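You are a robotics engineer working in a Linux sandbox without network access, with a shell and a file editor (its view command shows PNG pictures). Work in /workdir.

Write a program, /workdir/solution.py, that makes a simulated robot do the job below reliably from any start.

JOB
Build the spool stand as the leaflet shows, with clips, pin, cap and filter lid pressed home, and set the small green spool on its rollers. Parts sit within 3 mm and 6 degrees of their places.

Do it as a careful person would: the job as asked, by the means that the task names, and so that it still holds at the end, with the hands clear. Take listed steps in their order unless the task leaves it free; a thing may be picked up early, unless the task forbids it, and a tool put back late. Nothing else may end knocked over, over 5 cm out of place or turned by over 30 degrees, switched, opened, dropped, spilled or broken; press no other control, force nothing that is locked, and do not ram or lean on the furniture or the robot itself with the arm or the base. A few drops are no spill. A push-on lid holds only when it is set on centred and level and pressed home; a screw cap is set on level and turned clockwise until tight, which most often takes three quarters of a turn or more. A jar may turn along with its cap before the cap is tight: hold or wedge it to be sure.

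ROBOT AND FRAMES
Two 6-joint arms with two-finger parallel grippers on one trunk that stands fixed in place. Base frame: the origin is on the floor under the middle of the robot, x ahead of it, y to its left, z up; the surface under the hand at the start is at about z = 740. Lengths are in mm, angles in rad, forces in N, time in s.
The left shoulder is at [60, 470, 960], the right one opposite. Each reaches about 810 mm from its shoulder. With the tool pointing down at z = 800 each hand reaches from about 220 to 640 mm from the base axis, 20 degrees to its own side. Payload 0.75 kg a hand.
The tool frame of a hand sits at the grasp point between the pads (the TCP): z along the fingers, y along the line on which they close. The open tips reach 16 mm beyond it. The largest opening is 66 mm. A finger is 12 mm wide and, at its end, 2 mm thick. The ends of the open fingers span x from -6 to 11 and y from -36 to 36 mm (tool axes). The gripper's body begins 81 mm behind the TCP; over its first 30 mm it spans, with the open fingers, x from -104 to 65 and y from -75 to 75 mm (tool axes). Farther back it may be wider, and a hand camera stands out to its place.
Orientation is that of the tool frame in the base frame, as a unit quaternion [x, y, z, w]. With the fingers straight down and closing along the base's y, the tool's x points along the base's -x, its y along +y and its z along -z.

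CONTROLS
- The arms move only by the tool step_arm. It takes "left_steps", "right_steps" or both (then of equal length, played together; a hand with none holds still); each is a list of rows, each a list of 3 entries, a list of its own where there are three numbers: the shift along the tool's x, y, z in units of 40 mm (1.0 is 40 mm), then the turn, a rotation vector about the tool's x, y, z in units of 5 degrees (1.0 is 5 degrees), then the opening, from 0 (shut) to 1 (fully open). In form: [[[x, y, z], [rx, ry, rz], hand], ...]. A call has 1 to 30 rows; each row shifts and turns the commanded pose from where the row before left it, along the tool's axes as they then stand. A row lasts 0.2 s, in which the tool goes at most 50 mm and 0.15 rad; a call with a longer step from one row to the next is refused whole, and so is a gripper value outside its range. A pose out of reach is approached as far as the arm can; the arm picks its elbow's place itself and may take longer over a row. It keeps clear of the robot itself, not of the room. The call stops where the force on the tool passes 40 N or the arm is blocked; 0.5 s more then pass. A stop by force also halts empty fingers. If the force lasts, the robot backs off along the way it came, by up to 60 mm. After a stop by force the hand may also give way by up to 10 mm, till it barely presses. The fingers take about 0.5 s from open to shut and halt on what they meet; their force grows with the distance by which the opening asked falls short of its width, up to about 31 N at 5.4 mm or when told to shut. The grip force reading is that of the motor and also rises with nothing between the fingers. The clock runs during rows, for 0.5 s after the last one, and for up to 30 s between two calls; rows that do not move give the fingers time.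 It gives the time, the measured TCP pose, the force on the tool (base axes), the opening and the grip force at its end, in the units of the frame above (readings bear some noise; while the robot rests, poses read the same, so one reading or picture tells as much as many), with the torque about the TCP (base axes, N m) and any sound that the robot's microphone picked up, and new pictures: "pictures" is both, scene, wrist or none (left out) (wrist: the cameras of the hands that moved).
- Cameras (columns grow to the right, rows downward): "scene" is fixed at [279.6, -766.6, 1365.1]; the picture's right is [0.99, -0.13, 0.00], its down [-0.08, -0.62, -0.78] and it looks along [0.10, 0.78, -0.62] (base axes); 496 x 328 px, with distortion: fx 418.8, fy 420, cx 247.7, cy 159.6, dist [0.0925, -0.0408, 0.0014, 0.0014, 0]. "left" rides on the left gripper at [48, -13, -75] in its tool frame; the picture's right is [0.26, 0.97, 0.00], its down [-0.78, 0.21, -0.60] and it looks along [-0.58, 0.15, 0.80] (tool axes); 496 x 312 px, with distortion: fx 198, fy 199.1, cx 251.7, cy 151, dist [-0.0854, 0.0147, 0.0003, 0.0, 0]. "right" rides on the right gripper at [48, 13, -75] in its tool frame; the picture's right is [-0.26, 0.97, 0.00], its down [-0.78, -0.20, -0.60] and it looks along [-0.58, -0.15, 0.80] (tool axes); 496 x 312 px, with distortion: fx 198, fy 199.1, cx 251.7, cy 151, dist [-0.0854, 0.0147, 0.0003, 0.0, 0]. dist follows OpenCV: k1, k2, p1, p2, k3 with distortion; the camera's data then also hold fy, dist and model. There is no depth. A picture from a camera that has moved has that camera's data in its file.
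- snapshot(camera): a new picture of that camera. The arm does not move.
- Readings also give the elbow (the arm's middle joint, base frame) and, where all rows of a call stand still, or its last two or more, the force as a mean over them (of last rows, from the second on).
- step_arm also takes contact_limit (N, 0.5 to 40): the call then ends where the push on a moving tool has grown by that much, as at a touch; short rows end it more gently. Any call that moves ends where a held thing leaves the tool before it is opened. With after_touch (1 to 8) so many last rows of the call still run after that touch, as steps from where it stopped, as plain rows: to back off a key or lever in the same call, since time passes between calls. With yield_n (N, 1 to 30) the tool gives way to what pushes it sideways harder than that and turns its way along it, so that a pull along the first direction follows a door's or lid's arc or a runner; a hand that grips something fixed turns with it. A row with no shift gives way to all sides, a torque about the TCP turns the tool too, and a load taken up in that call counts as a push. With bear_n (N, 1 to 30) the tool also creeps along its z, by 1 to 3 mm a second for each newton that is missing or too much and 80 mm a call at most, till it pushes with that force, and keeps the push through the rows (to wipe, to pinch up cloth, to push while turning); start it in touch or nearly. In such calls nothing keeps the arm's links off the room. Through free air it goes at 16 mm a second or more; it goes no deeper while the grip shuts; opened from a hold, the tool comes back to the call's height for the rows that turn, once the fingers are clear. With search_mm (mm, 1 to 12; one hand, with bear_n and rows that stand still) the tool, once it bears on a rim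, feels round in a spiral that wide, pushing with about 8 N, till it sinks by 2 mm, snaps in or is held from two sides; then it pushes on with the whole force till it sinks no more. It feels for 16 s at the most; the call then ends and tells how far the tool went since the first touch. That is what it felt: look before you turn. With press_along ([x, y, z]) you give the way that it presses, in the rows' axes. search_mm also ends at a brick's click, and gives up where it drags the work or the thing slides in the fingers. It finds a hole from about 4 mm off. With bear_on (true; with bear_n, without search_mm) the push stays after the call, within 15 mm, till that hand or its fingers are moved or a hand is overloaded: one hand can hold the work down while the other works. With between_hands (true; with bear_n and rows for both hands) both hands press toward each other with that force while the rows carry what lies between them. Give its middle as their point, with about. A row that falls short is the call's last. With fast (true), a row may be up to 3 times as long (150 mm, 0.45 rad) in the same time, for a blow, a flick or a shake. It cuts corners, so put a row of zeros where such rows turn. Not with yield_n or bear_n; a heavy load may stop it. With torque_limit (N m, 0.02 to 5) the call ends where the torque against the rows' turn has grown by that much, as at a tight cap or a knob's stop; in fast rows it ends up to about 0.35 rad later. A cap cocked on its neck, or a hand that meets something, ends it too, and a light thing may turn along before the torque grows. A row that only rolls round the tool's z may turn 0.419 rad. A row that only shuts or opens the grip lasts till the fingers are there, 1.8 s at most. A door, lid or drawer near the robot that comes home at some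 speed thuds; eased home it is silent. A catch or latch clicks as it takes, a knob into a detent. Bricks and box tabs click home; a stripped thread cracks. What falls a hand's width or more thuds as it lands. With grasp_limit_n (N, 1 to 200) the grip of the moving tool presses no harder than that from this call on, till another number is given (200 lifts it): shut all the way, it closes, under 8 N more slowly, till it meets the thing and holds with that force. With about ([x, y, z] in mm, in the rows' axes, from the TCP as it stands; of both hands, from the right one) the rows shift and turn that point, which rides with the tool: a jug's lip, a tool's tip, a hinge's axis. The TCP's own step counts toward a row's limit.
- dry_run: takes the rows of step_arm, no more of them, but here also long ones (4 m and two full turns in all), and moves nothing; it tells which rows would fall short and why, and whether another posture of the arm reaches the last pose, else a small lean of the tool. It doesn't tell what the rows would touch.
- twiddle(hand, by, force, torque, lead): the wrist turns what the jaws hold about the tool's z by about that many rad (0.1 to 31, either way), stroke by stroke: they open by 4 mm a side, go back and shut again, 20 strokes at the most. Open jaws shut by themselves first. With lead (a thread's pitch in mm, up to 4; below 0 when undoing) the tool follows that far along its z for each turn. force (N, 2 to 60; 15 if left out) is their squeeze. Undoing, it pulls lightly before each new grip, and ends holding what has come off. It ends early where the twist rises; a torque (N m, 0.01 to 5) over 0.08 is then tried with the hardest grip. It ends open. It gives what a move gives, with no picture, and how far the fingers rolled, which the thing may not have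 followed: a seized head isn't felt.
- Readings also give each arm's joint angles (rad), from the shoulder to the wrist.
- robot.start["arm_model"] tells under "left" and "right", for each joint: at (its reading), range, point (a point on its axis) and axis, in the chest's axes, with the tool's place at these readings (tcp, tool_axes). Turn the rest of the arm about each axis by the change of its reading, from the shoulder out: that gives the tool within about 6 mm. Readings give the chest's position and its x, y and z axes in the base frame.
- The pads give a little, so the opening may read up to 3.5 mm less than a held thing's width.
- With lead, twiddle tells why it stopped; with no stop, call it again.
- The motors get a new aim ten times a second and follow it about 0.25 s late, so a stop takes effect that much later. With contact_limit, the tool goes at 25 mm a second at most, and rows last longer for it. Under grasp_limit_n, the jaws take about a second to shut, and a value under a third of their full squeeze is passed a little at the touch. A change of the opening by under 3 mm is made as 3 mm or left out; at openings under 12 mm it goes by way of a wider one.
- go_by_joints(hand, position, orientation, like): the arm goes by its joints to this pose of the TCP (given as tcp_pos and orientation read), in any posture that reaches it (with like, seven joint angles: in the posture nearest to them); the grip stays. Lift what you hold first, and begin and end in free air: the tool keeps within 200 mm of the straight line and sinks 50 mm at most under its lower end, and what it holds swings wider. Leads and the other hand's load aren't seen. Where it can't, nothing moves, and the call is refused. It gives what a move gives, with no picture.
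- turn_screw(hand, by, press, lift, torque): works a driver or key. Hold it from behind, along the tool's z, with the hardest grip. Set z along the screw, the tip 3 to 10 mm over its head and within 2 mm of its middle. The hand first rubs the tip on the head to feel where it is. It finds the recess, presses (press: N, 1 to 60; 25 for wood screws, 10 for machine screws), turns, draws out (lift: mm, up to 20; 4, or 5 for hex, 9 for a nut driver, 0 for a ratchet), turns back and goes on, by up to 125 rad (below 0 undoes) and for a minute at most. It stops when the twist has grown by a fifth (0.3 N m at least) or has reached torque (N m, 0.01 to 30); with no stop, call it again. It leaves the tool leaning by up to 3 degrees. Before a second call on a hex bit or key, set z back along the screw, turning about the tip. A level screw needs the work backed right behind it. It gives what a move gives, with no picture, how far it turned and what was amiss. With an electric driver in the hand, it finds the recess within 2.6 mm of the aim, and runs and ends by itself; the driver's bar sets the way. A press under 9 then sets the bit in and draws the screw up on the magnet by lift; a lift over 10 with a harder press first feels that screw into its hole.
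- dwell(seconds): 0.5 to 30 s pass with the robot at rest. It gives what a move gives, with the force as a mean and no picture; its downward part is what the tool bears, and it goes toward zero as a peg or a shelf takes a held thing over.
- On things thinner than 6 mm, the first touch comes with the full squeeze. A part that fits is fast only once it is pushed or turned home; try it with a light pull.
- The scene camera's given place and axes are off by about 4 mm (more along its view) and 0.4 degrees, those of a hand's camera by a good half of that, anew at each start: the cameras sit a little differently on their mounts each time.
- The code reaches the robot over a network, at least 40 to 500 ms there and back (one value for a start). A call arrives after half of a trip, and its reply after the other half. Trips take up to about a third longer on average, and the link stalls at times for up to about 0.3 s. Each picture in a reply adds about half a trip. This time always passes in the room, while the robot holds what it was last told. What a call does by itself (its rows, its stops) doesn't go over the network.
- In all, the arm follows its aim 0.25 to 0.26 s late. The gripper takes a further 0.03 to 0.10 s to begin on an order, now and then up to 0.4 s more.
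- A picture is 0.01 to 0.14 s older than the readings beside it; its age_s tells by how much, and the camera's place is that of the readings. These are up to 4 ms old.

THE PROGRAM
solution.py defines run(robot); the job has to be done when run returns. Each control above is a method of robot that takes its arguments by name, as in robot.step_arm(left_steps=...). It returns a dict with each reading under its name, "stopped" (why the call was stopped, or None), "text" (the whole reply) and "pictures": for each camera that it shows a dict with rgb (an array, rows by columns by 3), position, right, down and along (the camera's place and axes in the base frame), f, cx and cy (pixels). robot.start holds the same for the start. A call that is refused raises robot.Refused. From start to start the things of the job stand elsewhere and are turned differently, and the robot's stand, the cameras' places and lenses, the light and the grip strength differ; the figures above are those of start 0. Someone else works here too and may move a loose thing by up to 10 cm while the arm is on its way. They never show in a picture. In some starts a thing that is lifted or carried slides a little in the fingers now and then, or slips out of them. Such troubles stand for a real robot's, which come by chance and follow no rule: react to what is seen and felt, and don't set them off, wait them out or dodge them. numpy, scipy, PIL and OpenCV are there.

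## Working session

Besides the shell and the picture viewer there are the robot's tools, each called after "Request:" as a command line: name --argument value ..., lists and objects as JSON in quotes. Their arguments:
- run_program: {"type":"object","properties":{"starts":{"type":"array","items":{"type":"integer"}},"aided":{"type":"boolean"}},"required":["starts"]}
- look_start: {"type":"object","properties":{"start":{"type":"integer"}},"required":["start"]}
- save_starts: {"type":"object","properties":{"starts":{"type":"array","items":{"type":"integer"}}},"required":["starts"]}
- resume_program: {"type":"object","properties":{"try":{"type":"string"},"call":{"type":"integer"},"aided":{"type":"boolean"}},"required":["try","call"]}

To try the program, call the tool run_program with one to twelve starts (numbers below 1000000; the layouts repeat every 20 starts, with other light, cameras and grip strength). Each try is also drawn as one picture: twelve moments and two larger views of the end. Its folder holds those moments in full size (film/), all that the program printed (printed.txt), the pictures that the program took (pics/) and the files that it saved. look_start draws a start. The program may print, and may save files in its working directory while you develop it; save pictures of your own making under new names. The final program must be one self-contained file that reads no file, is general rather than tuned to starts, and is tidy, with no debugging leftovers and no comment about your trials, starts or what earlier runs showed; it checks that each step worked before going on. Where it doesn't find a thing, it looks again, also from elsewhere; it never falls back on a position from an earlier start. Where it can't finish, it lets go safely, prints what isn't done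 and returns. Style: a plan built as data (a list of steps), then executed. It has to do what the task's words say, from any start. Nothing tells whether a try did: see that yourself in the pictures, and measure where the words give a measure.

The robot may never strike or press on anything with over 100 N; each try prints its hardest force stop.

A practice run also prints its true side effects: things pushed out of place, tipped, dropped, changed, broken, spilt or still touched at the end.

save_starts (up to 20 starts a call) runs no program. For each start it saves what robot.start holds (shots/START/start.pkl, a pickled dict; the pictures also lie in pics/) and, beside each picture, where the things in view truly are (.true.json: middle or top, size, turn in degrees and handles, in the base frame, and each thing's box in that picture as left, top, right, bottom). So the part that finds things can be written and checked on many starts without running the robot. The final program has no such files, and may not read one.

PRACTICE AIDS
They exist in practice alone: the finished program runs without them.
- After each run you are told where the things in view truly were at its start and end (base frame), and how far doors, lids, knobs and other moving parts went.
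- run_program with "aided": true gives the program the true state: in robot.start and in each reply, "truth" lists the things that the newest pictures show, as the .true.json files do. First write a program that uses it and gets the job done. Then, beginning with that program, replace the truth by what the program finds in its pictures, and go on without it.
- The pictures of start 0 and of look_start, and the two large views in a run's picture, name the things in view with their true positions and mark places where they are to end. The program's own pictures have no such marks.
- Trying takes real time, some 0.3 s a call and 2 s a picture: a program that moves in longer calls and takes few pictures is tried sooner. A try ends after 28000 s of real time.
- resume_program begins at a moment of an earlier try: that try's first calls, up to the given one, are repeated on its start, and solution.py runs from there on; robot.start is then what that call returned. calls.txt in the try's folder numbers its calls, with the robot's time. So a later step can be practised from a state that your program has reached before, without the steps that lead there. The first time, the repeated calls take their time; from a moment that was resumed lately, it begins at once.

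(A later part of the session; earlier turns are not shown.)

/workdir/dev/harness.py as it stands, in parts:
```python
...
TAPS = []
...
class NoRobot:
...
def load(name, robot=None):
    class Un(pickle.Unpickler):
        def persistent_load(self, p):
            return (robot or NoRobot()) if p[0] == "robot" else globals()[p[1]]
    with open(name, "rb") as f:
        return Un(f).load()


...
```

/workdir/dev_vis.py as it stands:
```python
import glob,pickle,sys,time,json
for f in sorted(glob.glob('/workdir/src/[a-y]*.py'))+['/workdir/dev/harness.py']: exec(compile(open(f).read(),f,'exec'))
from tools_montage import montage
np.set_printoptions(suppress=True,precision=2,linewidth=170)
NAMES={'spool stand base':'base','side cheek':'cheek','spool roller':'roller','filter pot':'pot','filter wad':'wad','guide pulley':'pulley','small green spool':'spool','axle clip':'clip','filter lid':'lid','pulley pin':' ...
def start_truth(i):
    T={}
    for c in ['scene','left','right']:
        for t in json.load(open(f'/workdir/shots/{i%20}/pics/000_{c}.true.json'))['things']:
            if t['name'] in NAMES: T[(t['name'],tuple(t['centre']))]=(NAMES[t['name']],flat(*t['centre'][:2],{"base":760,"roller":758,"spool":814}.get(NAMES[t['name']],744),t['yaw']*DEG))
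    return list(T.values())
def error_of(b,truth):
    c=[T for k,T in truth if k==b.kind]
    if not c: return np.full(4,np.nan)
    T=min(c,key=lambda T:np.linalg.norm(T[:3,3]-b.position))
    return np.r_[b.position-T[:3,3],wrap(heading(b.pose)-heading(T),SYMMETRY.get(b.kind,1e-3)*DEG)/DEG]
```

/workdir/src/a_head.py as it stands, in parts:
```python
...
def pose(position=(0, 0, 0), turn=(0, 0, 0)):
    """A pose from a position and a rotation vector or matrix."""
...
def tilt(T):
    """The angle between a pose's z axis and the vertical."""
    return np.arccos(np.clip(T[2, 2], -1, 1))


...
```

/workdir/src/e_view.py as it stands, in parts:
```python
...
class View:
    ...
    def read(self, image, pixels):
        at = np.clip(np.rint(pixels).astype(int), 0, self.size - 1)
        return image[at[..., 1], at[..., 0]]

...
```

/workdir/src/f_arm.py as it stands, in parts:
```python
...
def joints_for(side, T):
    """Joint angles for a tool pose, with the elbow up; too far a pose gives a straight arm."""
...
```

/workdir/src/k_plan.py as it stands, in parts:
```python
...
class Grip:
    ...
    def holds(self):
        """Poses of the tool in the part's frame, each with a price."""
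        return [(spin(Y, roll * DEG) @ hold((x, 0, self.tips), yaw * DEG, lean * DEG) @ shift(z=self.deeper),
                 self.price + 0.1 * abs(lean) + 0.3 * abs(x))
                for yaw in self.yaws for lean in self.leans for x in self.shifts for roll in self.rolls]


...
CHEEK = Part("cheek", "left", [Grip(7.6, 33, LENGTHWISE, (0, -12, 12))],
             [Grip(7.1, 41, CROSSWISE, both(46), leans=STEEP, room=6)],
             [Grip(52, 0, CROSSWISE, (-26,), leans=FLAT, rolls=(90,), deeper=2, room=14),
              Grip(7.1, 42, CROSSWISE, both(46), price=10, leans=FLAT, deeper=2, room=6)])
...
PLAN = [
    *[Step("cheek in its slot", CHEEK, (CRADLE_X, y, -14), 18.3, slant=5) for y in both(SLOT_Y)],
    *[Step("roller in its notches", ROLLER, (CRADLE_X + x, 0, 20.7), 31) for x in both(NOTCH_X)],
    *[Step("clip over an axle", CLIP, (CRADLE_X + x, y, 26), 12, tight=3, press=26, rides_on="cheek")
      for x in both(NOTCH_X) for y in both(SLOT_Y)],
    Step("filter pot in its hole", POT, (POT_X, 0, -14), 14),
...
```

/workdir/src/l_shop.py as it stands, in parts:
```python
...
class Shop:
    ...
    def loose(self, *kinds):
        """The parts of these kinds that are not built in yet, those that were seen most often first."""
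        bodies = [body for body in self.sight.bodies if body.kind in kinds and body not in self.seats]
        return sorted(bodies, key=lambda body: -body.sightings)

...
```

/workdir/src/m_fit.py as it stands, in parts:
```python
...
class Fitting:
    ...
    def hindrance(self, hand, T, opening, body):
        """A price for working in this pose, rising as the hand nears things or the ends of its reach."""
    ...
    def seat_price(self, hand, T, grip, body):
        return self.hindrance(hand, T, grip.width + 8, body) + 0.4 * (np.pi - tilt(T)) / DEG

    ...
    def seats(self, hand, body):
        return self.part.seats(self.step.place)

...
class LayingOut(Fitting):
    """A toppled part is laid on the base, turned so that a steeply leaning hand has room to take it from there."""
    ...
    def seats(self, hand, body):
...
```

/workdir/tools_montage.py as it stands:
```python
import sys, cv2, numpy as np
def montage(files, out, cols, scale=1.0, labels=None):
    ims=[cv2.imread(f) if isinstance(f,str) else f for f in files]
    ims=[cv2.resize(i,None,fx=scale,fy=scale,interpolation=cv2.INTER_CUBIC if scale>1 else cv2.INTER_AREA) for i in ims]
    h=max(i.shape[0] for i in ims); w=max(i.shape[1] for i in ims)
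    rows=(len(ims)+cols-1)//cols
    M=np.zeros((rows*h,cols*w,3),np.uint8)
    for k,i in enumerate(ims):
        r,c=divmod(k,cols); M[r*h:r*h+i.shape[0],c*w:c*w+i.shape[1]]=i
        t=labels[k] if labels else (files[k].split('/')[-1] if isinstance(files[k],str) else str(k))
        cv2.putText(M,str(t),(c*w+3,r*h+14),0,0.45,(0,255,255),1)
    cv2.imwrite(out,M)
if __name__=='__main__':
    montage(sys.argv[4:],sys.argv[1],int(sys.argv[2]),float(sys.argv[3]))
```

```bash
cd /workdir && grep -v '^\s*$' runs/041_start400/printed.txt | awk '$1>=39 && $1<=82' | grep -vE 'seat |load |try ' | cut -c1-110; cat > tmp/t1.py <<'E'
exec(open('/workdir/dev_vis.py').read())
import glob
shop=load(sorted(glob.glob('/workdir/runs/041_start408/ck*.pkl'))[-1]); TAPS[:]=[NoRobot()]
b=shop.loose('cheek')[0]; print(b.pose)
step=[s for s in PLAN if s.part is CHEEK][0]
f=LayingOut(shop,step,1)
h=shop.hands['left']
seat=f.seats(h,b)[0]; print(seat)
for g in CHEEK.flat_grips:
    for held,p in g.holds():
        T=b.pose@held; S=shop.base.pose@seat@held
        if tilt(T)>2: print(g.width,p,T[:3,3],joints_for('left',T),f.hindrance(h,T,g.opening,b),joints_for('left',S),f.seat_price(h,S,g,b))
E
python3 tmp/t1.py;  python3 - <<'E'
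import cv2,numpy as np,glob
fs=[glob.glob('runs/041_start400/v%04d*.jpg'%n)[0] for n in (57,75,77,79)]
ims=[cv2.resize(cv2.imread(f),None,fx=.6,fy=.6) for f in fs]
cv2.imwrite('/workdir/tmp/m.png',np.vstack([np.hstack(ims[:2]),np.hstack(ims[2:4])]))
E
```

```text
 39 DROP row 2 of 14
 43 forget cheek [363.1 -20.4 793.1]
 57 found cheek [367.7 390.4 740.4] 0.79 0.79
 60 == cheek in its slot left price 5 lean 4/5
 61 hover True 0.95 [-2.2 -1.7 5.3 | -0.7 -0.9 -0.5]
 61 fallen cheek [367.2 385.4 776.8] tilt 1 true [368.0, 380.0, 778.0] 0
 62 around True 0.91 [-2.4 -0.2 1.4 | 0.3 0.1 0.2]
 64 shut 6.6 25.4 True 0.93 [0.8 0.1 -0.1 | -0.1 1.1 -0.0]
 74 left True 0.81 [0.1 0.1 -1.0 | -0.0 0.1 -0.1] 
 74 == cheek in its slot left price 6 lean 5/5
 75 found cheek [428.9 375.8 742.7] 0.75 0.84
 75 hover True 0.00 [7.6 -28.2 -6.2 | 0.1 1.9 0.4]
 76 == cheek in its slot left price 23 lean 30/30
 77 hover True 0.82 [1.0 14.0 -4.9 | 3.0 -1.3 0.5]
 78 == cheek in its slot left price 18 lean 17/20
 79 hover True 0.89 [-0.5 14.6 1.9 | -2.2 -1.5 -1.4]
 80 == cheek in its slot left price 11 lean 5/5
 81 hover True 0.77 [0.8 -0.6 -0.7 | -0.4 -0.3 -0.1]
 81 fallen cheek [426.2 405.5 768.9] tilt 2 true [429.0, 400.0, 770.0] 0
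 82 around True 0.62 [1.1 -1.1 0.7 | 0.0 -0.4 -0.7]
[[  0.16  -0.04  -0.99 332.75]
 [ -0.99  -0.01  -0.16 292.89]
 [ -0.     1.    -0.05 748.48]
 [  0.     0.     0.     1.  ]]
[[ -0.    0.   -1.  106. ]
 [ -1.   -0.    0.   24. ]
 [  0.    1.    0.    3.8]
 [  0.    0.    0.    1. ]]
52 17.8 [305.34 296.06 759.46] [-0.55  0.3   2.41 -0.35  0.3  -1.95] inf [-0.81  1.35  0.21 -0.17  1.58 -1.59] inf
52 16.8 [305.65 293.86 760.59] [-0.64  0.33  2.32  0.07  0.46 -2.44] 3.667398034821512 [-0.86  1.34  0.21  0.    1.59 -1.64] inf
52 15.8 [306.01 291.49 761.33] [-0.72  0.39  2.21  0.24  0.66 -2.66] 3.986624083380778 [-0.92  1.35  0.21  0.17  1.61 -1.69] inf
52 15.8 [307.83 281.01 759.45] [-0.74  0.41  2.18  0.23  0.68  0.47] 0.7077117853912305 [-0.93  1.35  0.21  0.17  1.61  1.44] inf
52 16.8 [307.42 283.2  760.59] [-0.67  0.35  2.29  0.07  0.48  0.67] 1.00996373843595 [-0.88  1.34  0.21  0.    1.59  1.49] inf
52 17.8 [306.99 285.56 761.32] [-0.58  0.31  2.39 -0.32  0.31  1.13] inf [-0.83  1.35  0.21 -0.17  1.58  1.54] inf
7.1 33.8 [290.81 332.55 759.1 ] [-0.48  0.33  2.34 -0.14  0.58 -0.52] 0.7823337327368944 [-0.8   1.35  0.21 -0.    1.76 -0.01] inf
7.1 33.8 [305.86 241.79 759.05] [-0.69  0.45  2.1  -0.15  0.69 -0.73] 1.0984284363974477 [-0.93  1.35  0.21 -0.02  1.76 -0.14] inf
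7.1 32.8 [288.56 332.18 760.14] [-0.57  0.27  2.45  0.08  0.39 -0.8 ] 1.2059659229732345 [-0.81  1.34  0.21  0.    1.59 -0.01] inf
7.1 32.8 [303.62 241.42 760.08] [-0.78  0.39  2.19  0.07  0.53 -1.  ] 1.5033671561615347 [-0.94  1.34  0.21  0.    1.59 -0.14] inf
7.1 31.799999999999997 [286.17 331.78 760.76] [-0.67  0.24  2.54  0.68  0.26 -1.48] inf [-0.81  1.35  0.21  0.    1.41 -0.01] inf
7.1 31.799999999999997 [301.23 241.02 760.71] [-0.87  0.37  2.27  0.47  0.43 -1.45] 2.1813886378837113 [-0.95  1.35  0.21  0.03  1.41 -0.15] inf
7.1 31.799999999999997 [275.77 330.06 758.41] [-0.71  0.24  2.57  0.74  0.25  1.56] inf [-0.81  1.35  0.21  0.    1.41  3.13] inf
7.1 31.799999999999997 [290.83 239.3  758.36] [-0.9   0.37  2.29  0.49  0.42  1.64] 2.4549367169993648 [-0.95  1.35  0.21  0.03  1.41  2.98] inf
7.1 32.8 [277.92 330.41 759.65] [-0.59  0.26  2.48  0.09  0.37  2.3 ] 3.454648405129257 [-0.81  1.34  0.21  0.    1.59  3.13] inf
7.1 32.8 [292.97 239.65 759.6 ] [-0.8   0.38  2.22  0.08  0.52  2.11] 3.1637604540123077 [-0.94  1.34  0.21  0.    1.59  3.  ] inf
7.1 33.8 [280.24 330.8  760.49] [-0.5   0.31  2.38 -0.15  0.56  2.6 ] 3.906682911967874 [-0.8   1.35  0.21 -0.    1.76  3.13] inf
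7.1 33.8 [295.3  240.04 760.44] [-0.71  0.43  2.13 -0.16  0.68  2.39] 3.587123777138573 [-0.94  1.35  0.21 -0.02  1.76  3.  ] inf
```

View /workdir/tmp/m.png

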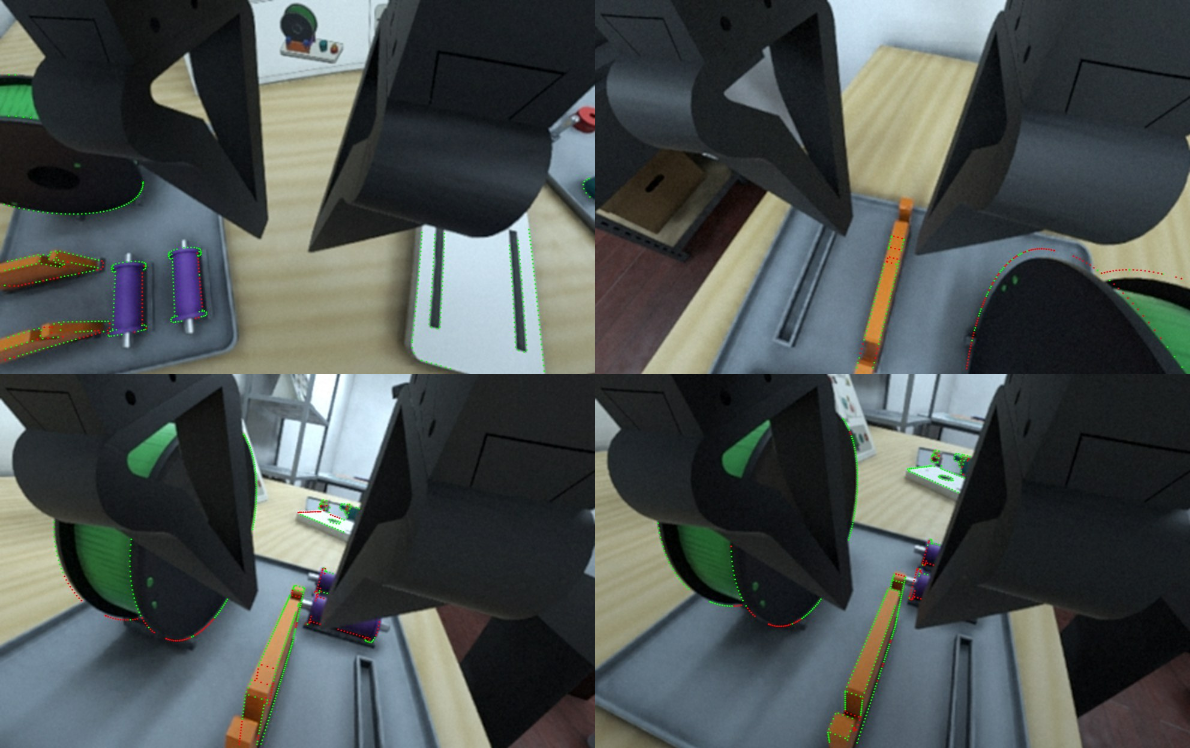

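```bash
cd /workdir && wc -l src/* && cat build.sh && cat src/k_plan.py
```

```text
    86 src/a_head.py
    33 src/b_colour.py
   162 src/c_solid.py
    52 src/d_shapes.py
   222 src/e_view.py
    60 src/f_arm.py
   120 src/g_belief.py
   181 src/h_hand.py
   249 src/i_sight.py
    62 src/j_ground.py
   133 src/k_plan.py
   317 src/l_shop.py
   415 src/m_fit.py
    56 src/z_main.py
  2148 total
#!/bin/bash
# build.sh [experiment.py | final]
cd /workdir
if [ "$1" = final ]; then cat src/[a-z]*.py | grep -v '# dev$' > solution.py
else cat src/[a-y]*.py dev/harness.py src/z_main.py $1 > solution.py; fi
python3 -c "import ast;ast.parse(open('solution.py').read())" && wc -l solution.py
# ---------------------------------------------------------------- the plan

TIPS = np.array([5.4, 0.0, 15.3])


def hold(point, yaw, lean=0.0):
    """The tool's pose with the middle of its finger tips at a point."""
    return shift(*point) @ downward(yaw, lean) @ shift(*-TIPS)


@dataclass
class Grip:
    """A way to hold a part: its width there, how high the finger tips stay, and the tool's angles in degrees.

    The tips may be shifted along the part's x, and go deeper along the tool's z; the fingers open wider by room.
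    """
    width: float
    tips: float
    yaws: tuple = range(0, 360, 20)
    shifts: tuple = (0,)
    price: float = 0.0
    leans: tuple = range(-10, 41, 5)
    rolls: tuple = (0,)
    deeper: float = 0.0
    room: float = 22.0

    @property
    def opening(self):
        return min(self.width + self.room, FULL_OPENING)

    def fills(self, hand):
        return not hand.lost and 0.65 * self.width - 1 < hand.opening < self.width + 2.5

    def holds(self):
        """Poses of the tool in the part's frame, each with a price."""
        return [(spin(Y, roll * DEG) @ hold((x, 0, self.tips), yaw * DEG, lean * DEG) @ shift(z=self.deeper),
                 self.price + 0.1 * abs(lean) + 0.3 * abs(x))
                for yaw in self.yaws for lean in self.leans for x in self.shifts for roll in self.rolls]


@dataclass
class Part:
    """A kind of part: the side on which it is laid out, its grips, and how it may be rolled in its seat.

    Once toppled, it is put in with one of the steep grips; the flat ones serve to lay it out for that.
    """
    kind: str
    side: str
    grips: list
    steep_grips: list = ()
    flat_grips: list = ()
    rolls: tuple = (0,)
    stored_as: str = None

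    @property
    def kinds(self):
        return self.kind, self.stored_as

    def seats(self, place):
        """The equivalent poses of the part in its place on the base."""
        return [flat(*place, yaw * DEG) @ spin(Y, roll * DEG)
                for yaw in range(0, 360, SYMMETRY.get(self.kind, 20)) for roll in self.rolls]


LENGTHWISE, CROSSWISE, ALL_ROUND = (0, 180), (90, 270), range(0, 360, 15)
STEEP, FLAT = range(-55, -24, 5), (-100, -90, -80, 80, 90, 100)
CHEEK = Part("cheek", "left", [Grip(7.6, 33, LENGTHWISE, (0, -12, 12))],
             [Grip(7.1, 41, CROSSWISE, both(46), leans=STEEP, room=6)],
             [Grip(52, 0, CROSSWISE, (-26,), leans=FLAT, rolls=(90,), deeper=2, room=14),
              Grip(7.1, 42, CROSSWISE, both(46), price=10, leans=FLAT, deeper=2, room=6)])
ROLLER = Part("roller", "left", [Grip(22, -6, CROSSWISE)], rolls=range(-30, 31, 5))
CLIP = Part("clip", "right", [Grip(14, 13.5, LENGTHWISE), Grip(17.6, 17, CROSSWISE, price=12)],
            [Grip(14, 16.5, LENGTHWISE, leans=STEEP, deeper=3), Grip(17.6, 18.5, CROSSWISE, leans=STEEP, deeper=2)],
            [Grip(14, 17, LENGTHWISE, leans=FLAT, deeper=4), Grip(17.6, 17, CROSSWISE, leans=FLAT, deeper=3)])
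POT = Part("pot", "right", [Grip(30, 20)])
WAD = Part("wad", "right", [Grip(22, 21)], [Grip(22, 22, LENGTHWISE, leans=STEEP, deeper=3)])
LID = Part("lid", "right", [Grip(36, 5)])
PIN = Part("pin", "right", [Grip(8, 17)], stored_as="holder")
PULLEY = Part("pulley", "right", [Grip(32, 2.5)])
CAP = Part("cap", "right", [Grip(16, 4.5)])
SPOOL = Part("spool", "left", [Grip(45, 30, LENGTHWISE)],
             [Grip(52, 0, CROSSWISE, (44,), leans=(-90, -80, 80, 90), rolls=ALL_ROUND[::2], deeper=-7, room=14)],
             rolls=ALL_ROUND)


@dataclass(eq=False)
class Step:
    """One part and its place on the base, with heights above that place.

    At its mouth it first meets its seat, and at fall it is let go. From tight on it has to be pressed: with up to
    press newtons while it is held, and then with up to tamp from above. With a slant (degrees), one corner goes first;
    with seek, the hand feels round that far for a narrow mouth. A seat with play has to be met within so many mm.
    """
    name: str
    part: Part
    place: tuple
    mouth: float
    tight: float = 0.0
    press: float = 0.0
    tamp: float = 0.0
    fall: float = 0.0
    slant: float = 0.0
    seek: float = 0.0
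    within: float = 0.0
    rides_on: str = None

    @property
    def end(self):
        return self.tight + self.fall


PLAN = [
    *[Step("cheek in its slot", CHEEK, (CRADLE_X, y, -14), 18.3, slant=5) for y in both(SLOT_Y)],
    *[Step("roller in its notches", ROLLER, (CRADLE_X + x, 0, 20.7), 31) for x in both(NOTCH_X)],
    *[Step("clip over an axle", CLIP, (CRADLE_X + x, y, 26), 12, tight=3, press=26, rides_on="cheek")
      for x in both(NOTCH_X) for y in both(SLOT_Y)],
    Step("filter pot in its hole", POT, (POT_X, 0, -14), 14),
    Step("wad in the pot", WAD, (POT_X, 0, -10), 30, fall=12),
    Step("lid on the pot", LID, (POT_X, 0, 14), 6, tight=0.5, press=14, tamp=32, seek=3),
    Step("pin in its hole", PIN, (PIN_X, 0, -14), 14, tight=6.5, press=14, tamp=32, seek=3),
    Step("pulley on the pin", PULLEY, (PIN_X, 0, 0), 26, fall=3, seek=3),
    Step("cap on the pin", CAP, (PIN_X, 0, 15.5), 10, tight=5, press=14, tamp=32),
    Step("spool on the rollers", SPOOL, (CRADLE_X, 0, 92.2), 22, within=1.5),
]

KIT = Counter(step.part.kind for step in PLAN)

# Where a hand looks: x and y (toward its own side), the camera's height, and its swing in degrees.
SURVEY = [(420, 0, 300, 0), (420, 0, 220, 40), (400, 0, 200, -35),
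          (430, 300, 260, 0), (460, 300, 250, 40), (430, 300, 240, -40)]
SEARCH = [(x, y, 230, swing) for swing in (15, -35) for x in (340, 490) for y in (0, 150, 300, 450)]
```

```bash
cd /workdir && cat src/m_fit.py src/z_main.py
```

```text
# ---------------------------------------------------------------- fitting one part

PLAY = spread((0.4, 0.3, 0.3), (1.5, 0.3, 0.3))
IN_SOCKET, ON_ROLLERS = spread((0.4, 0.4, 2), (2.5, 2.5, 1.5)), spread((0.5, 3, 1), (0.3, 0.3, 3))
# Offsets of successive tries: along the camera's view, in which a held part's place is least sure, and across it.
ASIDE = [(0, 0), (0, 0), (1.5, 0), (-1.5, 0), (0, 0), (0, 1.3), (0, -1.3), (3, 0), (-3, 0),
         (1.8, 1.3), (-1.8, -1.3), (1.8, -1.3), (-1.8, 1.3), (0, 0)]
BERTHS = [(80, y) for y in both(24)]


class Fitting:
    """One attempt at one step: a part is chosen, fetched, put in its place, and checked."""

    def __init__(self, shop, step, attempt):
        self.shop, self.sight, self.belief = shop, shop.sight, shop.belief
        self.step, self.part, self.attempt = step, step.part, attempt
        self.hand = self.body = self.grip = self.hold = self.seat = self.origin = None
        self.bed, self.aside, self.slant, self.spare = shop.base, (0, 0), step.slant, JOINT_SPARE
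        self.unseen = 0

    def run(self, candidates):
        self.choose(candidates)
        self.approach()
        try:
            self.pick()
            self.bring()
            self.insert()
        except (Trouble, self.hand.robot.Refused):
            self.put_back()
            raise
        self.let_go(self.shop.base)
        self.look_after()
        if self.step.tamp and not self.hand.snapped:
            self.tamp()
        self.check()

    def hindrance(self, hand, T, opening, body):
        """A price for working in this pose, rising as the hand nears things or the ends of its reach."""
        if not all(within_reach(hand.side, pose_, self.spare) for pose_ in (T, raised(T, 30), drawn_back(T, 30))):
            return np.inf
        if carry(T, GRIPPER_BODY)[:, 2].min() < TRAY_Z + 14 or drawn_back(T, HAND_LENGTH)[0, 3] < TRUNK_X - 40:
            return np.inf
        q, room = joints_for(hand.side, T), self.shop.clearance(hand, T, opening, body)
        return max(0, 12 - room) ** 2 / 2 + 25 * max(0, 0.9 - q[2]) + 1.5 * abs(q[5]) + overhang(T) / 5

    def seat_price(self, hand, T, grip, body):
        return self.hindrance(hand, T, grip.width + 8, body) + 0.4 * (np.pi - tilt(T)) / DEG

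    def grips(self, body):
        return self.part.grips if body.upright else self.part.steep_grips

    def seats(self, hand, body):
        return self.part.seats(self.step.place)

    def ways(self, hand, body):
        """Each way for a hand to take a body to its place, with its price first."""
        seats = self.seats(hand, body)
        for grip in self.grips(body):
            prices = {}
            for held, price in grip.holds():
                price += self.hindrance(hand, body.pose @ held, grip.opening, body)
                for seat in seats if np.isfinite(price) else []:
                    T = self.shop.base.pose @ seat @ held
                    key = tuple(np.round(T.ravel(), 2))
                    if key not in prices:
                        prices[key] = self.seat_price(hand, T, grip, body)
                    if np.isfinite(prices[key]):
                        yield price + prices[key], hand, body, grip, held, seat

    def choose(self, candidates):
        candidates = [body for body in candidates if body.carrier is self.shop.base] or candidates
        for self.spare in np.outer((1, 0.6, 0.3), JOINT_SPARE):
            ways = [way for hand in self.shop.hands.values() for body in candidates for way in self.ways(hand, body)]
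            if ways:
                break
        else:
            raise Trouble("no hand reaches both the part and its place")
        self.spare = 0.6 * self.spare
        price, self.hand, self.body, self.grip, self.hold, self.seat = min(ways, key=lambda way: way[0])
        log('==', self.step.name, self.hand.side, 'price %.0f lean %.0f/%.0f' % (price, np.arccos(-(self.body.pose @ self.hold)[2, 2]) / DEG, np.arccos(-(self.seat @ self.hold)[2, 2]) / DEG) + '*' * (self.grip is not self.part.grips[0]))  # dev
        self.shop.use(self.hand.side)

    def spot(self, sees):
        """Whether the part is seen in the newest picture, or else from other sides, from where the hand comes back."""
        hand, here = self.hand, self.hand.pose
        if sees():
            return True
        seen = any(self.shop.look_at(hand, self.body.position[:2], 160, swing) and sees() for swing in (30, -30))
        log('spot', seen); shot(self.shop, hand, self.body.kind + '_spot', True)  # dev
        self.shop.travel(hand, here, here[2, 3])
        return seen

    def sees_loose(self):
        hand, body = self.hand, self.body
        seen = self.sight.track(hand, body, STRAYED)
        return (not seen or body.kind == "clip") and self.sight.relocate(hand, body) or seen

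    def sees_seated(self):
        self.sight.track(self.hand, self.shop.base, NUDGED)
        return self.sight.track_seated(self.hand, self.body, inverse(self.shop.base.pose) @ self.place(), self.height(),
                                       ON_ROLLERS if self.step.within else IN_SOCKET)

    def approach(self):
        """Goes over the part and makes sure from close by that it is there as believed."""
        hand, body, expected = self.hand, self.body, self.body.pose
        hand.grip, T = self.grip.opening, drawn_back(expected @ self.hold, 50)
        self.shop.travel(hand, lifted(hand.side, T, T[2, 3]), T[2, 3], look=True)
        seen = self.spot(self.sees_loose if body.carrier is None else self.sees_seated)
        off = gap(expected, body.pose)
        log('hover', seen, '%.2f' % self.sight.worth, fmt(off)); shot(self.shop, hand, body.kind + '_hover', True)  # dev
        if not seen:
            self.lose()
        round_ = body.kind not in SYMMETRY and body.upright
        if not seen or np.linalg.norm(off[:2]) > 7 or (abs(off[5]) > 8 * DEG and not round_):
            raise Trouble("the part is not as it was")
        if round_:
            self.hold = spin(Z, -off[5]) @ self.hold
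            self.seat = self.seat @ spin(Z, off[5])

    def lose(self):
        self.shop.forget(self.body)
        self.sight.fallen.add(self.part.kind)

    def pick(self):
        hand, body = self.hand, self.body
        self.origin = body.kind, body.pose
        hand.go(drawn_back(body.pose @ self.hold, 25), body.pose @ self.hold, speed=80, look=True)
        seen = self.sight.track(hand, body, STRAYED)
        if not seen and self.sight.missing(hand, body):
            raise Trouble("the part is no longer there")
        log('around', seen, '%.2f' % self.sight.worth, fmt(gap(hand.pose, body.pose @ self.hold))); shot(self.shop, hand, body.kind + '_around', True)  # dev
        hand.settle(body.pose @ self.hold, 1.3)
        hand.set_grip(0, look=True)
        self.belief.doubt(body, spread((1.0, 1.0, 0.2), (0.7, 0.7, 1.5)))
        seen = self.sight.track(hand, body, NUDGED)
        log('shut', hand.opening, hand.squeeze, seen, '%.2f' % self.sight.worth, fmt(gap(hand.pose, body.pose @ self.hold))); shot(self.shop, hand, body.kind + '_shut', True)  # dev
        self.expect_held()
        if body.kind != "holder":
            self.sight.vacated.append((body.position, body.shape.radius + 15))
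        self.origin, body.kind = (body.kind, body.pose), self.part.kind
        self.belief.hand_over(body, hand)
        self.belief.doubt(body, spread(0.3, 1.0))
        hand.go(raised(hand.pose, 30), speed=80, free=False)
        self.expect_held()

    def expect_held(self):
        if not self.grip.fills(self.hand):
            raise Trouble("the part is not in the fingers")

    def place(self):
        """The part's place in the room, as the part that it rides on stands now."""
        place, guide = self.bed.pose @ self.seat, self.guide()
        if guide is None:
            return place
        return pose((guide.pose @ inverse(self.shop.seats[guide]) @ self.seat)[:3, 3], place[:3, :3])

    def guide(self):
        guides = [body for body in self.shop.seats if body.kind == self.step.rides_on]
        return min(guides, key=lambda body: np.linalg.norm((body.value - self.seat)[:3, 3]), default=None)

    def goal(self, height, along=0.0, slant=0.0):
        """The tool's pose with the part this high above its place; a slant lowers the end that lies along."""
        T = self.place() @ shift(along) @ spin(Y, slant * DEG) @ inverse(self.body.value)
        return shift(*carry(spin(Z, heading(T)), (*self.aside, height))) @ T

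    def entry(self, height):
        """The goal on the way in, on which a slanted part keeps its low corner clear of the seat's end."""
        return self.goal(height, -0.8 * self.slant, self.slant)

    def height(self):
        return self.body.position[2] - self.place()[2, 3]

    def sight_seat(self):
        """Tracks the base and the guide in the newest picture."""
        self.expect_held()
        self.belief.doubt(self.shop.base, spread((0.2, 0.2, 0), (0, 0, 0.1)))
        seen = self.sight.track(self.hand, self.shop.base, NUDGED)
        worths = [self.sight.worth * seen]  # dev
        if self.guide() is not None:
            self.belief.doubt(self.guide(), PLAY / 2)
            seen = self.sight.track(self.hand, self.guide())
            worths += [self.sight.worth * seen]  # dev
        log('seat', ' '.join('%.2f' % w for w in worths), fmt(gap(self.place(), self.body.pose))); shot(self.shop, self.hand, self.body.kind + '_seat', True)  # dev

    def sight_load(self):
        """Tracks the held part in the newest picture; a part that stays out of sight needs a new grip."""
        self.belief.doubt(self.body, spread((0.1, 0.03, 0.05), (0.1, 0.3, 0.1)))
        self.unseen = 0 if self.sight.track_load(self.hand, self.body) else self.unseen + 1
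        log('load %.2f' % self.sight.worth, fmt(gap(inverse(self.hold), self.body.value))); shot(self.shop, self.hand, self.body.kind + '_load', True)  # dev
        if self.unseen > 4 or self.shop.clearance(self.hand, self.goal(self.step.end), self.grip.width, self.body) < 0:
            raise Trouble("the part has shifted in the fingers")

    def above(self):
        return lifted(self.hand.side, self.goal(0), self.goal(self.step.mouth + 32)[2, 3])

    def carry_over(self):
        """Takes the part over its seat, turned another way if it is held so that the planned one has become hard."""
        def price(seat):
            return self.seat_price(self.hand, self.shop.base.pose @ seat @ inverse(self.body.value), self.grip, self.body)

        seat = min([self.seat] + self.part.seats(self.step.place), key=lambda way: price(way) - 30 * (way is self.seat))
        if price(seat) > 250:
            raise Trouble("the place cannot be reached with the part held like this")
        if seat is not self.seat: log('reseat %.0f -> %.0f' % (price(self.seat), price(seat)))  # dev
        self.seat = seat
        self.shop.use(self.hand.side)
        self.shop.travel(self.hand, self.above(), self.above()[2, 3], look=True)
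        self.expect_held()

    def bring(self):
        """Carries the part over its seat, and follows the base if that has been moved meanwhile."""
        self.carry_over()
        self.shop.see_base(self.hand)
        if self.shop.working != self.hand.side or self.astray():
            self.carry_over()

    def astray(self):
        off = gap(self.hand.pose, self.above())
        return np.linalg.norm(off[:2]) > 15 or np.linalg.norm(off[3:]) > 8 * DEG

    def aim(self):
        """From over the seat: looks at the seat and the part, and moves on until the part hangs right."""
        for _ in range(3):
            self.sight_seat()
            self.sight_load()
            if not self.astray():
                return
            self.carry_over()

    def insert(self):
        """Puts the part home, backing off and aiming anew whenever it catches on the way."""
        step, presses = self.step, 0
        for self.aside in ASIDE:
            if self.enter() and self.lower():
                if not step.press or self.press() or step.tamp:
                    return
                presses += 1
            self.back_off()
            self.slant *= -1
            if presses == 4:
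                break
        raise Trouble("the part does not go home")

    def back_off(self):
        hand = self.hand
        hand.go(self.entry(self.step.mouth + 7), self.above(), speed=80, look=not hand.adrift, free=not hand.adrift)
        if hand.adrift:
            hand.resync()
            hand.go(self.above(), look=True)

    def sink(self, goal, height, gate):
        """Sends the part down to a height, and pushes if it stops just short of the gate; tells whether it passed that."""
        for push, short in ((0, np.inf), (5, 2.5)):
            if 0 < self.height() - gate < short and not self.hand.snapped:
                self.hand.go(goal(self.height() - 2.5 if push else height), speed=30, push=push, free=False)
                log('try', '%.1f' % gate, fmt(gap(self.place(), self.body.pose)), self.hand.force, notes(self.hand))  # dev
                self.expect_held()
        return self.hand.snapped or self.height() < gate

    def enter(self):
        """Lowers the part past the mouth of its seat; a slanted one slides to the seat's end to get its other corner in."""
        def at_end(height):
            return self.goal(height, 0.5 * self.slant, self.slant)

        hand, step = self.hand, self.step
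        self.aim()
        hand.go(self.entry(step.mouth + 7), speed=60, look=True)
        self.sight_seat()
        gate = max(step.mouth - 3.5, step.tight + 2)
        self.centre(step.mouth + 4)
        if step.seek:
            return self.seek(gate)
        entered = self.sink(self.entry, step.mouth - 5.5, gate)
        if entered and self.slant:
            hand.go(at_end(step.mouth - 6), speed=15, free=False)
            return self.sink(at_end, step.mouth - 12, step.mouth - 9)
        return entered

    def seek(self, gate):
        """Sets the part on the mouth of its seat and, unless it drops in at once, feels round for the way in."""
        self.hand.go(self.goal(self.step.mouth - 4), speed=30, free=False)
        log('try', '%.1f' % gate, fmt(gap(self.place(), self.body.pose)), self.hand.force, notes(self.hand))  # dev
        if self.height() > gate:
            self.hand.feel_round(self.step.seek)
            log('search', '%.1f' % gate, fmt(gap(self.place(), self.body.pose)), self.hand.force, notes(self.hand))  # dev
        self.expect_held()
        return self.hand.snapped or self.height() < gate

    def centre(self, height):
        """Over a seat with play, which will not guide the part, brings it to rest right over its place."""
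        if self.step.within and height > self.step.end:
            self.hand.settle(self.goal(height), (self.step.within / 2, self.step.within / 2, 3))

    def lower(self):
        """Takes the part down in stages to where it rests, gets tight or is let go; tells whether it got there."""
        for height in np.linspace(self.height(), self.step.end, int(max(self.height() - self.step.end, 0) / 10) + 2)[1:]:
            self.centre(height)
            if not self.sink(self.goal, height - 1.5, height + 2.5):
                return False
        return True

    def bear_down(self, goal, height, force):
        """Pushes harder and harder, till a snap is heard or the fingers slide past; tells whether it snapped."""
        for push in np.arange(8, force + 1, 6):
            if not self.hand.snapped and height() > -4:
                self.hand.go(goal(max(height() - 2.5, -1.5)), speed=30, push=push, free=False)
                log('press', push, fmt(gap(goal(0), self.hand.pose)), self.hand.force, notes(self.hand))  # dev
        return self.hand.snapped

    def press(self):
        self.bear_down(self.goal, self.height, self.step.press)
        self.expect_held()
        return self.hand.snapped

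    def tamp(self):
        """Presses a part that stands loose in its seat home with the shut finger tips, as upright as they can."""
        def goal(height, lean):
            tips = hold(spot + height * Z, heading(hand.pose) + np.pi, lean)
            return tips @ shift(np.clip(-35 * lean, -3, 3))

        hand, top = self.hand, self.body.shape.high[2] * Z
        spot = np.r_[carry(self.body.pose, top)[:2], carry(self.place(), top)[2]]
        leans = [lean * DEG for lean in range(0, 46, 3) if within_reach(hand.side, goal(0, lean * DEG))]
        if not leans or self.body.pose[2, 2] < np.cos(7 * DEG):
            raise Trouble("the part does not stand upright in its seat")
        over = partial(goal, lean=leans[0])
        hand.go(over(35), speed=80, free=not hand.adrift)
        hand.set_grip(0)
        hand.resync()
        hand.settle(over(self.step.tight + 7), 1.2)
        hand.go(over(self.step.tight - 2), speed=30, free=False)
        log('tamp', fmt(gap(over(0), hand.pose)))  # dev
        self.bear_down(over, lambda: gap(over(0), hand.pose)[2], self.step.tamp)
        hand.go(over(15), speed=60, free=False)
        hand.grip = self.grip.opening
        hand.go(over(35), speed=60, look=True)
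        self.look_after()

    def let_go(self, carrier):
        hand = self.hand
        if self.body.carrier is hand:
            self.belief.hand_over(self.body, carrier)
        hand.go(hand.pose, free=False)
        hand.set_grip(max(self.grip.width + min(self.grip.room, 12), hand.grip))
        hand.go(drawn_back(hand.pose, 45), speed=80, look=True, free=False)

    def put_back(self):
        """Takes a part that is still in the fingers back to where it came from, and into its rest there."""
        hand, body, (kind, place) = self.hand, self.body, self.origin
        if body.carrier is hand and self.grip.fills(hand):
            self.step = Step("part back in its rest", self.part, (0, 0, 0), max(self.step.mouth, 13), within=2)
            self.bed, self.seat, self.aside = Body(None, place), np.eye(4), (0, 0)
            self.shop.use(hand.side)
            self.shop.travel(hand, self.above(), 900.0)
            with suppress(Trouble):
                for self.aside in ASIDE:
                    self.centre(self.step.mouth + 4)
                    if self.lower():
                        break
        lost, body.kind = not self.grip.fills(hand), kind
        self.let_go(None)
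        if lost:
            self.lose()

    def look_after(self):
        """Tracks the part that has been left in its seat."""
        hand, body = self.hand, self.body
        self.shop.use(hand.side)
        body.correct(np.r_[0, 0, (0 if hand.snapped else self.step.tight) - self.height(), 0, 0, 0])
        self.unseen = int(not (self.sees_seated() if hand.snapped else self.spot(self.sees_seated)))
        log('left', not self.unseen, '%.2f' % self.sight.worth, fmt(gap(self.seat, body.value)), 'snapped' * hand.snapped); shot(self.shop, hand, body.kind + '_left', True)  # dev

    def check(self):
        """Makes sure that the part sits in its place; from then on it counts as part of the stand."""
        hand, body, step = self.hand, self.body, self.step
        if step.press and not hand.snapped:
            raise Trouble("the part has not snapped home")
        if not hand.snapped and not self.unseen and self.height() > 3:
            raise Trouble("the part stands proud of its place")
        ends = (body.value - self.seat)[1, 3] + np.array(both(0.75 * NOTCH_X)) * body.value[0, 1]
        if step.within and not self.unseen and np.abs(ends).max() > step.within + 0.3 * self.attempt:
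            raise Trouble("the part sits off its middle")
        self.shop.seats[body] = body.value = self.seat
        self.belief.reset(body, PLAY)


class LayingOut(Fitting):
    """A toppled part is laid on the base, turned so that a steeply leaning hand has room to take it from there."""

    def run(self, candidates):
        self.choose(candidates)
        self.approach()
        try:
            self.pick()
            self.origin = self.body.kind, self.shop.base.pose @ self.seat
        finally:
            self.put_back()
        self.shop.laid_out = self.body
        self.belief.doubt(self.body, spread((3, 3, 0.5), (1, 1, 3)))
        self.shop.review(self.hand, self.body.position[:2])

    def grips(self, body):
        return self.part.flat_grips

    def seats(self, hand, body):
        def price(seat):
            lying = Body(body.kind, self.shop.base.pose @ seat)
            return min((way[0] for taker in self.shop.hands.values() for way in onward.ways(taker, lying)), default=np.inf)

        onward = Fitting(self.shop, self.step, self.attempt)
        level = max(TOPPLED[body.kind], key=lambda attitude: attitude[2, :3] @ body.pose[2, :3]) @ shift(*-body.shape.middle)
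        height = -carry(level, body.shape.corners)[:, 2].min()
        return [min((flat(*berth, height, yaw * DEG) @ level for berth in BERTHS for yaw in range(0, 360, 45)), key=price)]


# ---------------------------------------------------------------- the job

ATTEMPTS = 6


def carry_out(shop, step, needed):
    """Does one step of the plan, in several attempts if need be."""
    part, near = step.part, np.array([400.0, 0.6 * shoulder(step.part.side)[1]])
    for attempt in range(1, ATTEMPTS + 1):
        fitting = Fitting(shop, step, attempt)
        try:
            shop.find_base(part.side)
            shop.search(part.side, near, partial(shop.knows, needed, part.kinds))
            candidates = shop.loose(*part.kinds)[:needed]
            if not candidates:
                raise Trouble("the part is nowhere to be seen")
            ready = [body for body in candidates if body.upright or not part.flat_grips or body is shop.laid_out]
            if not ready:
                fitting = LayingOut(shop, step, attempt)
                fitting.run(candidates)
                fitting, ready = Fitting(shop, step, attempt), [shop.laid_out]
            return fitting.run(ready)
        except Trouble as trouble:
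            print(f"{step.name}, attempt {attempt}: {trouble}")
            if fitting.body is None or attempt == ATTEMPTS:
                raise
            near = fitting.body.position[:2]
            shop.review(fitting.hand, near)


def due(shop, undone):
    """The steps for the leaflet's next kind of part, the seat farthest from the shoulder first."""
    return sorted((step for step in undone if step.part is undone[0].part),
                  key=lambda step: -np.linalg.norm(carry(shop.base.pose, step.place) - shoulder(step.part.side)))


def run(robot):
    robot = Tap(robot)  # dev
    shop, undone = Shop(robot), list(PLAN)
    try:
        for side in ("right", "left"):
            shop.look_around(side, SURVEY)
        log(' '.join('%s%s' % (b.kind, b.position[:2]) for b in shop.sight.bodies))  # dev
        shop.position_base()
        while undone:
            dump(shop, 'ck%03d.pkl' % robot.calls)  # dev
            steps = due(shop, undone)
            carry_out(shop, steps[0], len(steps))
            undone.remove(steps[0])
    except (Trouble, robot.Refused) as trouble:
        print(f"Giving up: {trouble}. Not done: {', '.join(step.name for step in undone)}.")
    else:
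        print("The spool stand is built and the spool is on its rollers.")
    for hand in shop.hands.values():
        shop.park(hand)
    finish(shop)  # dev
```

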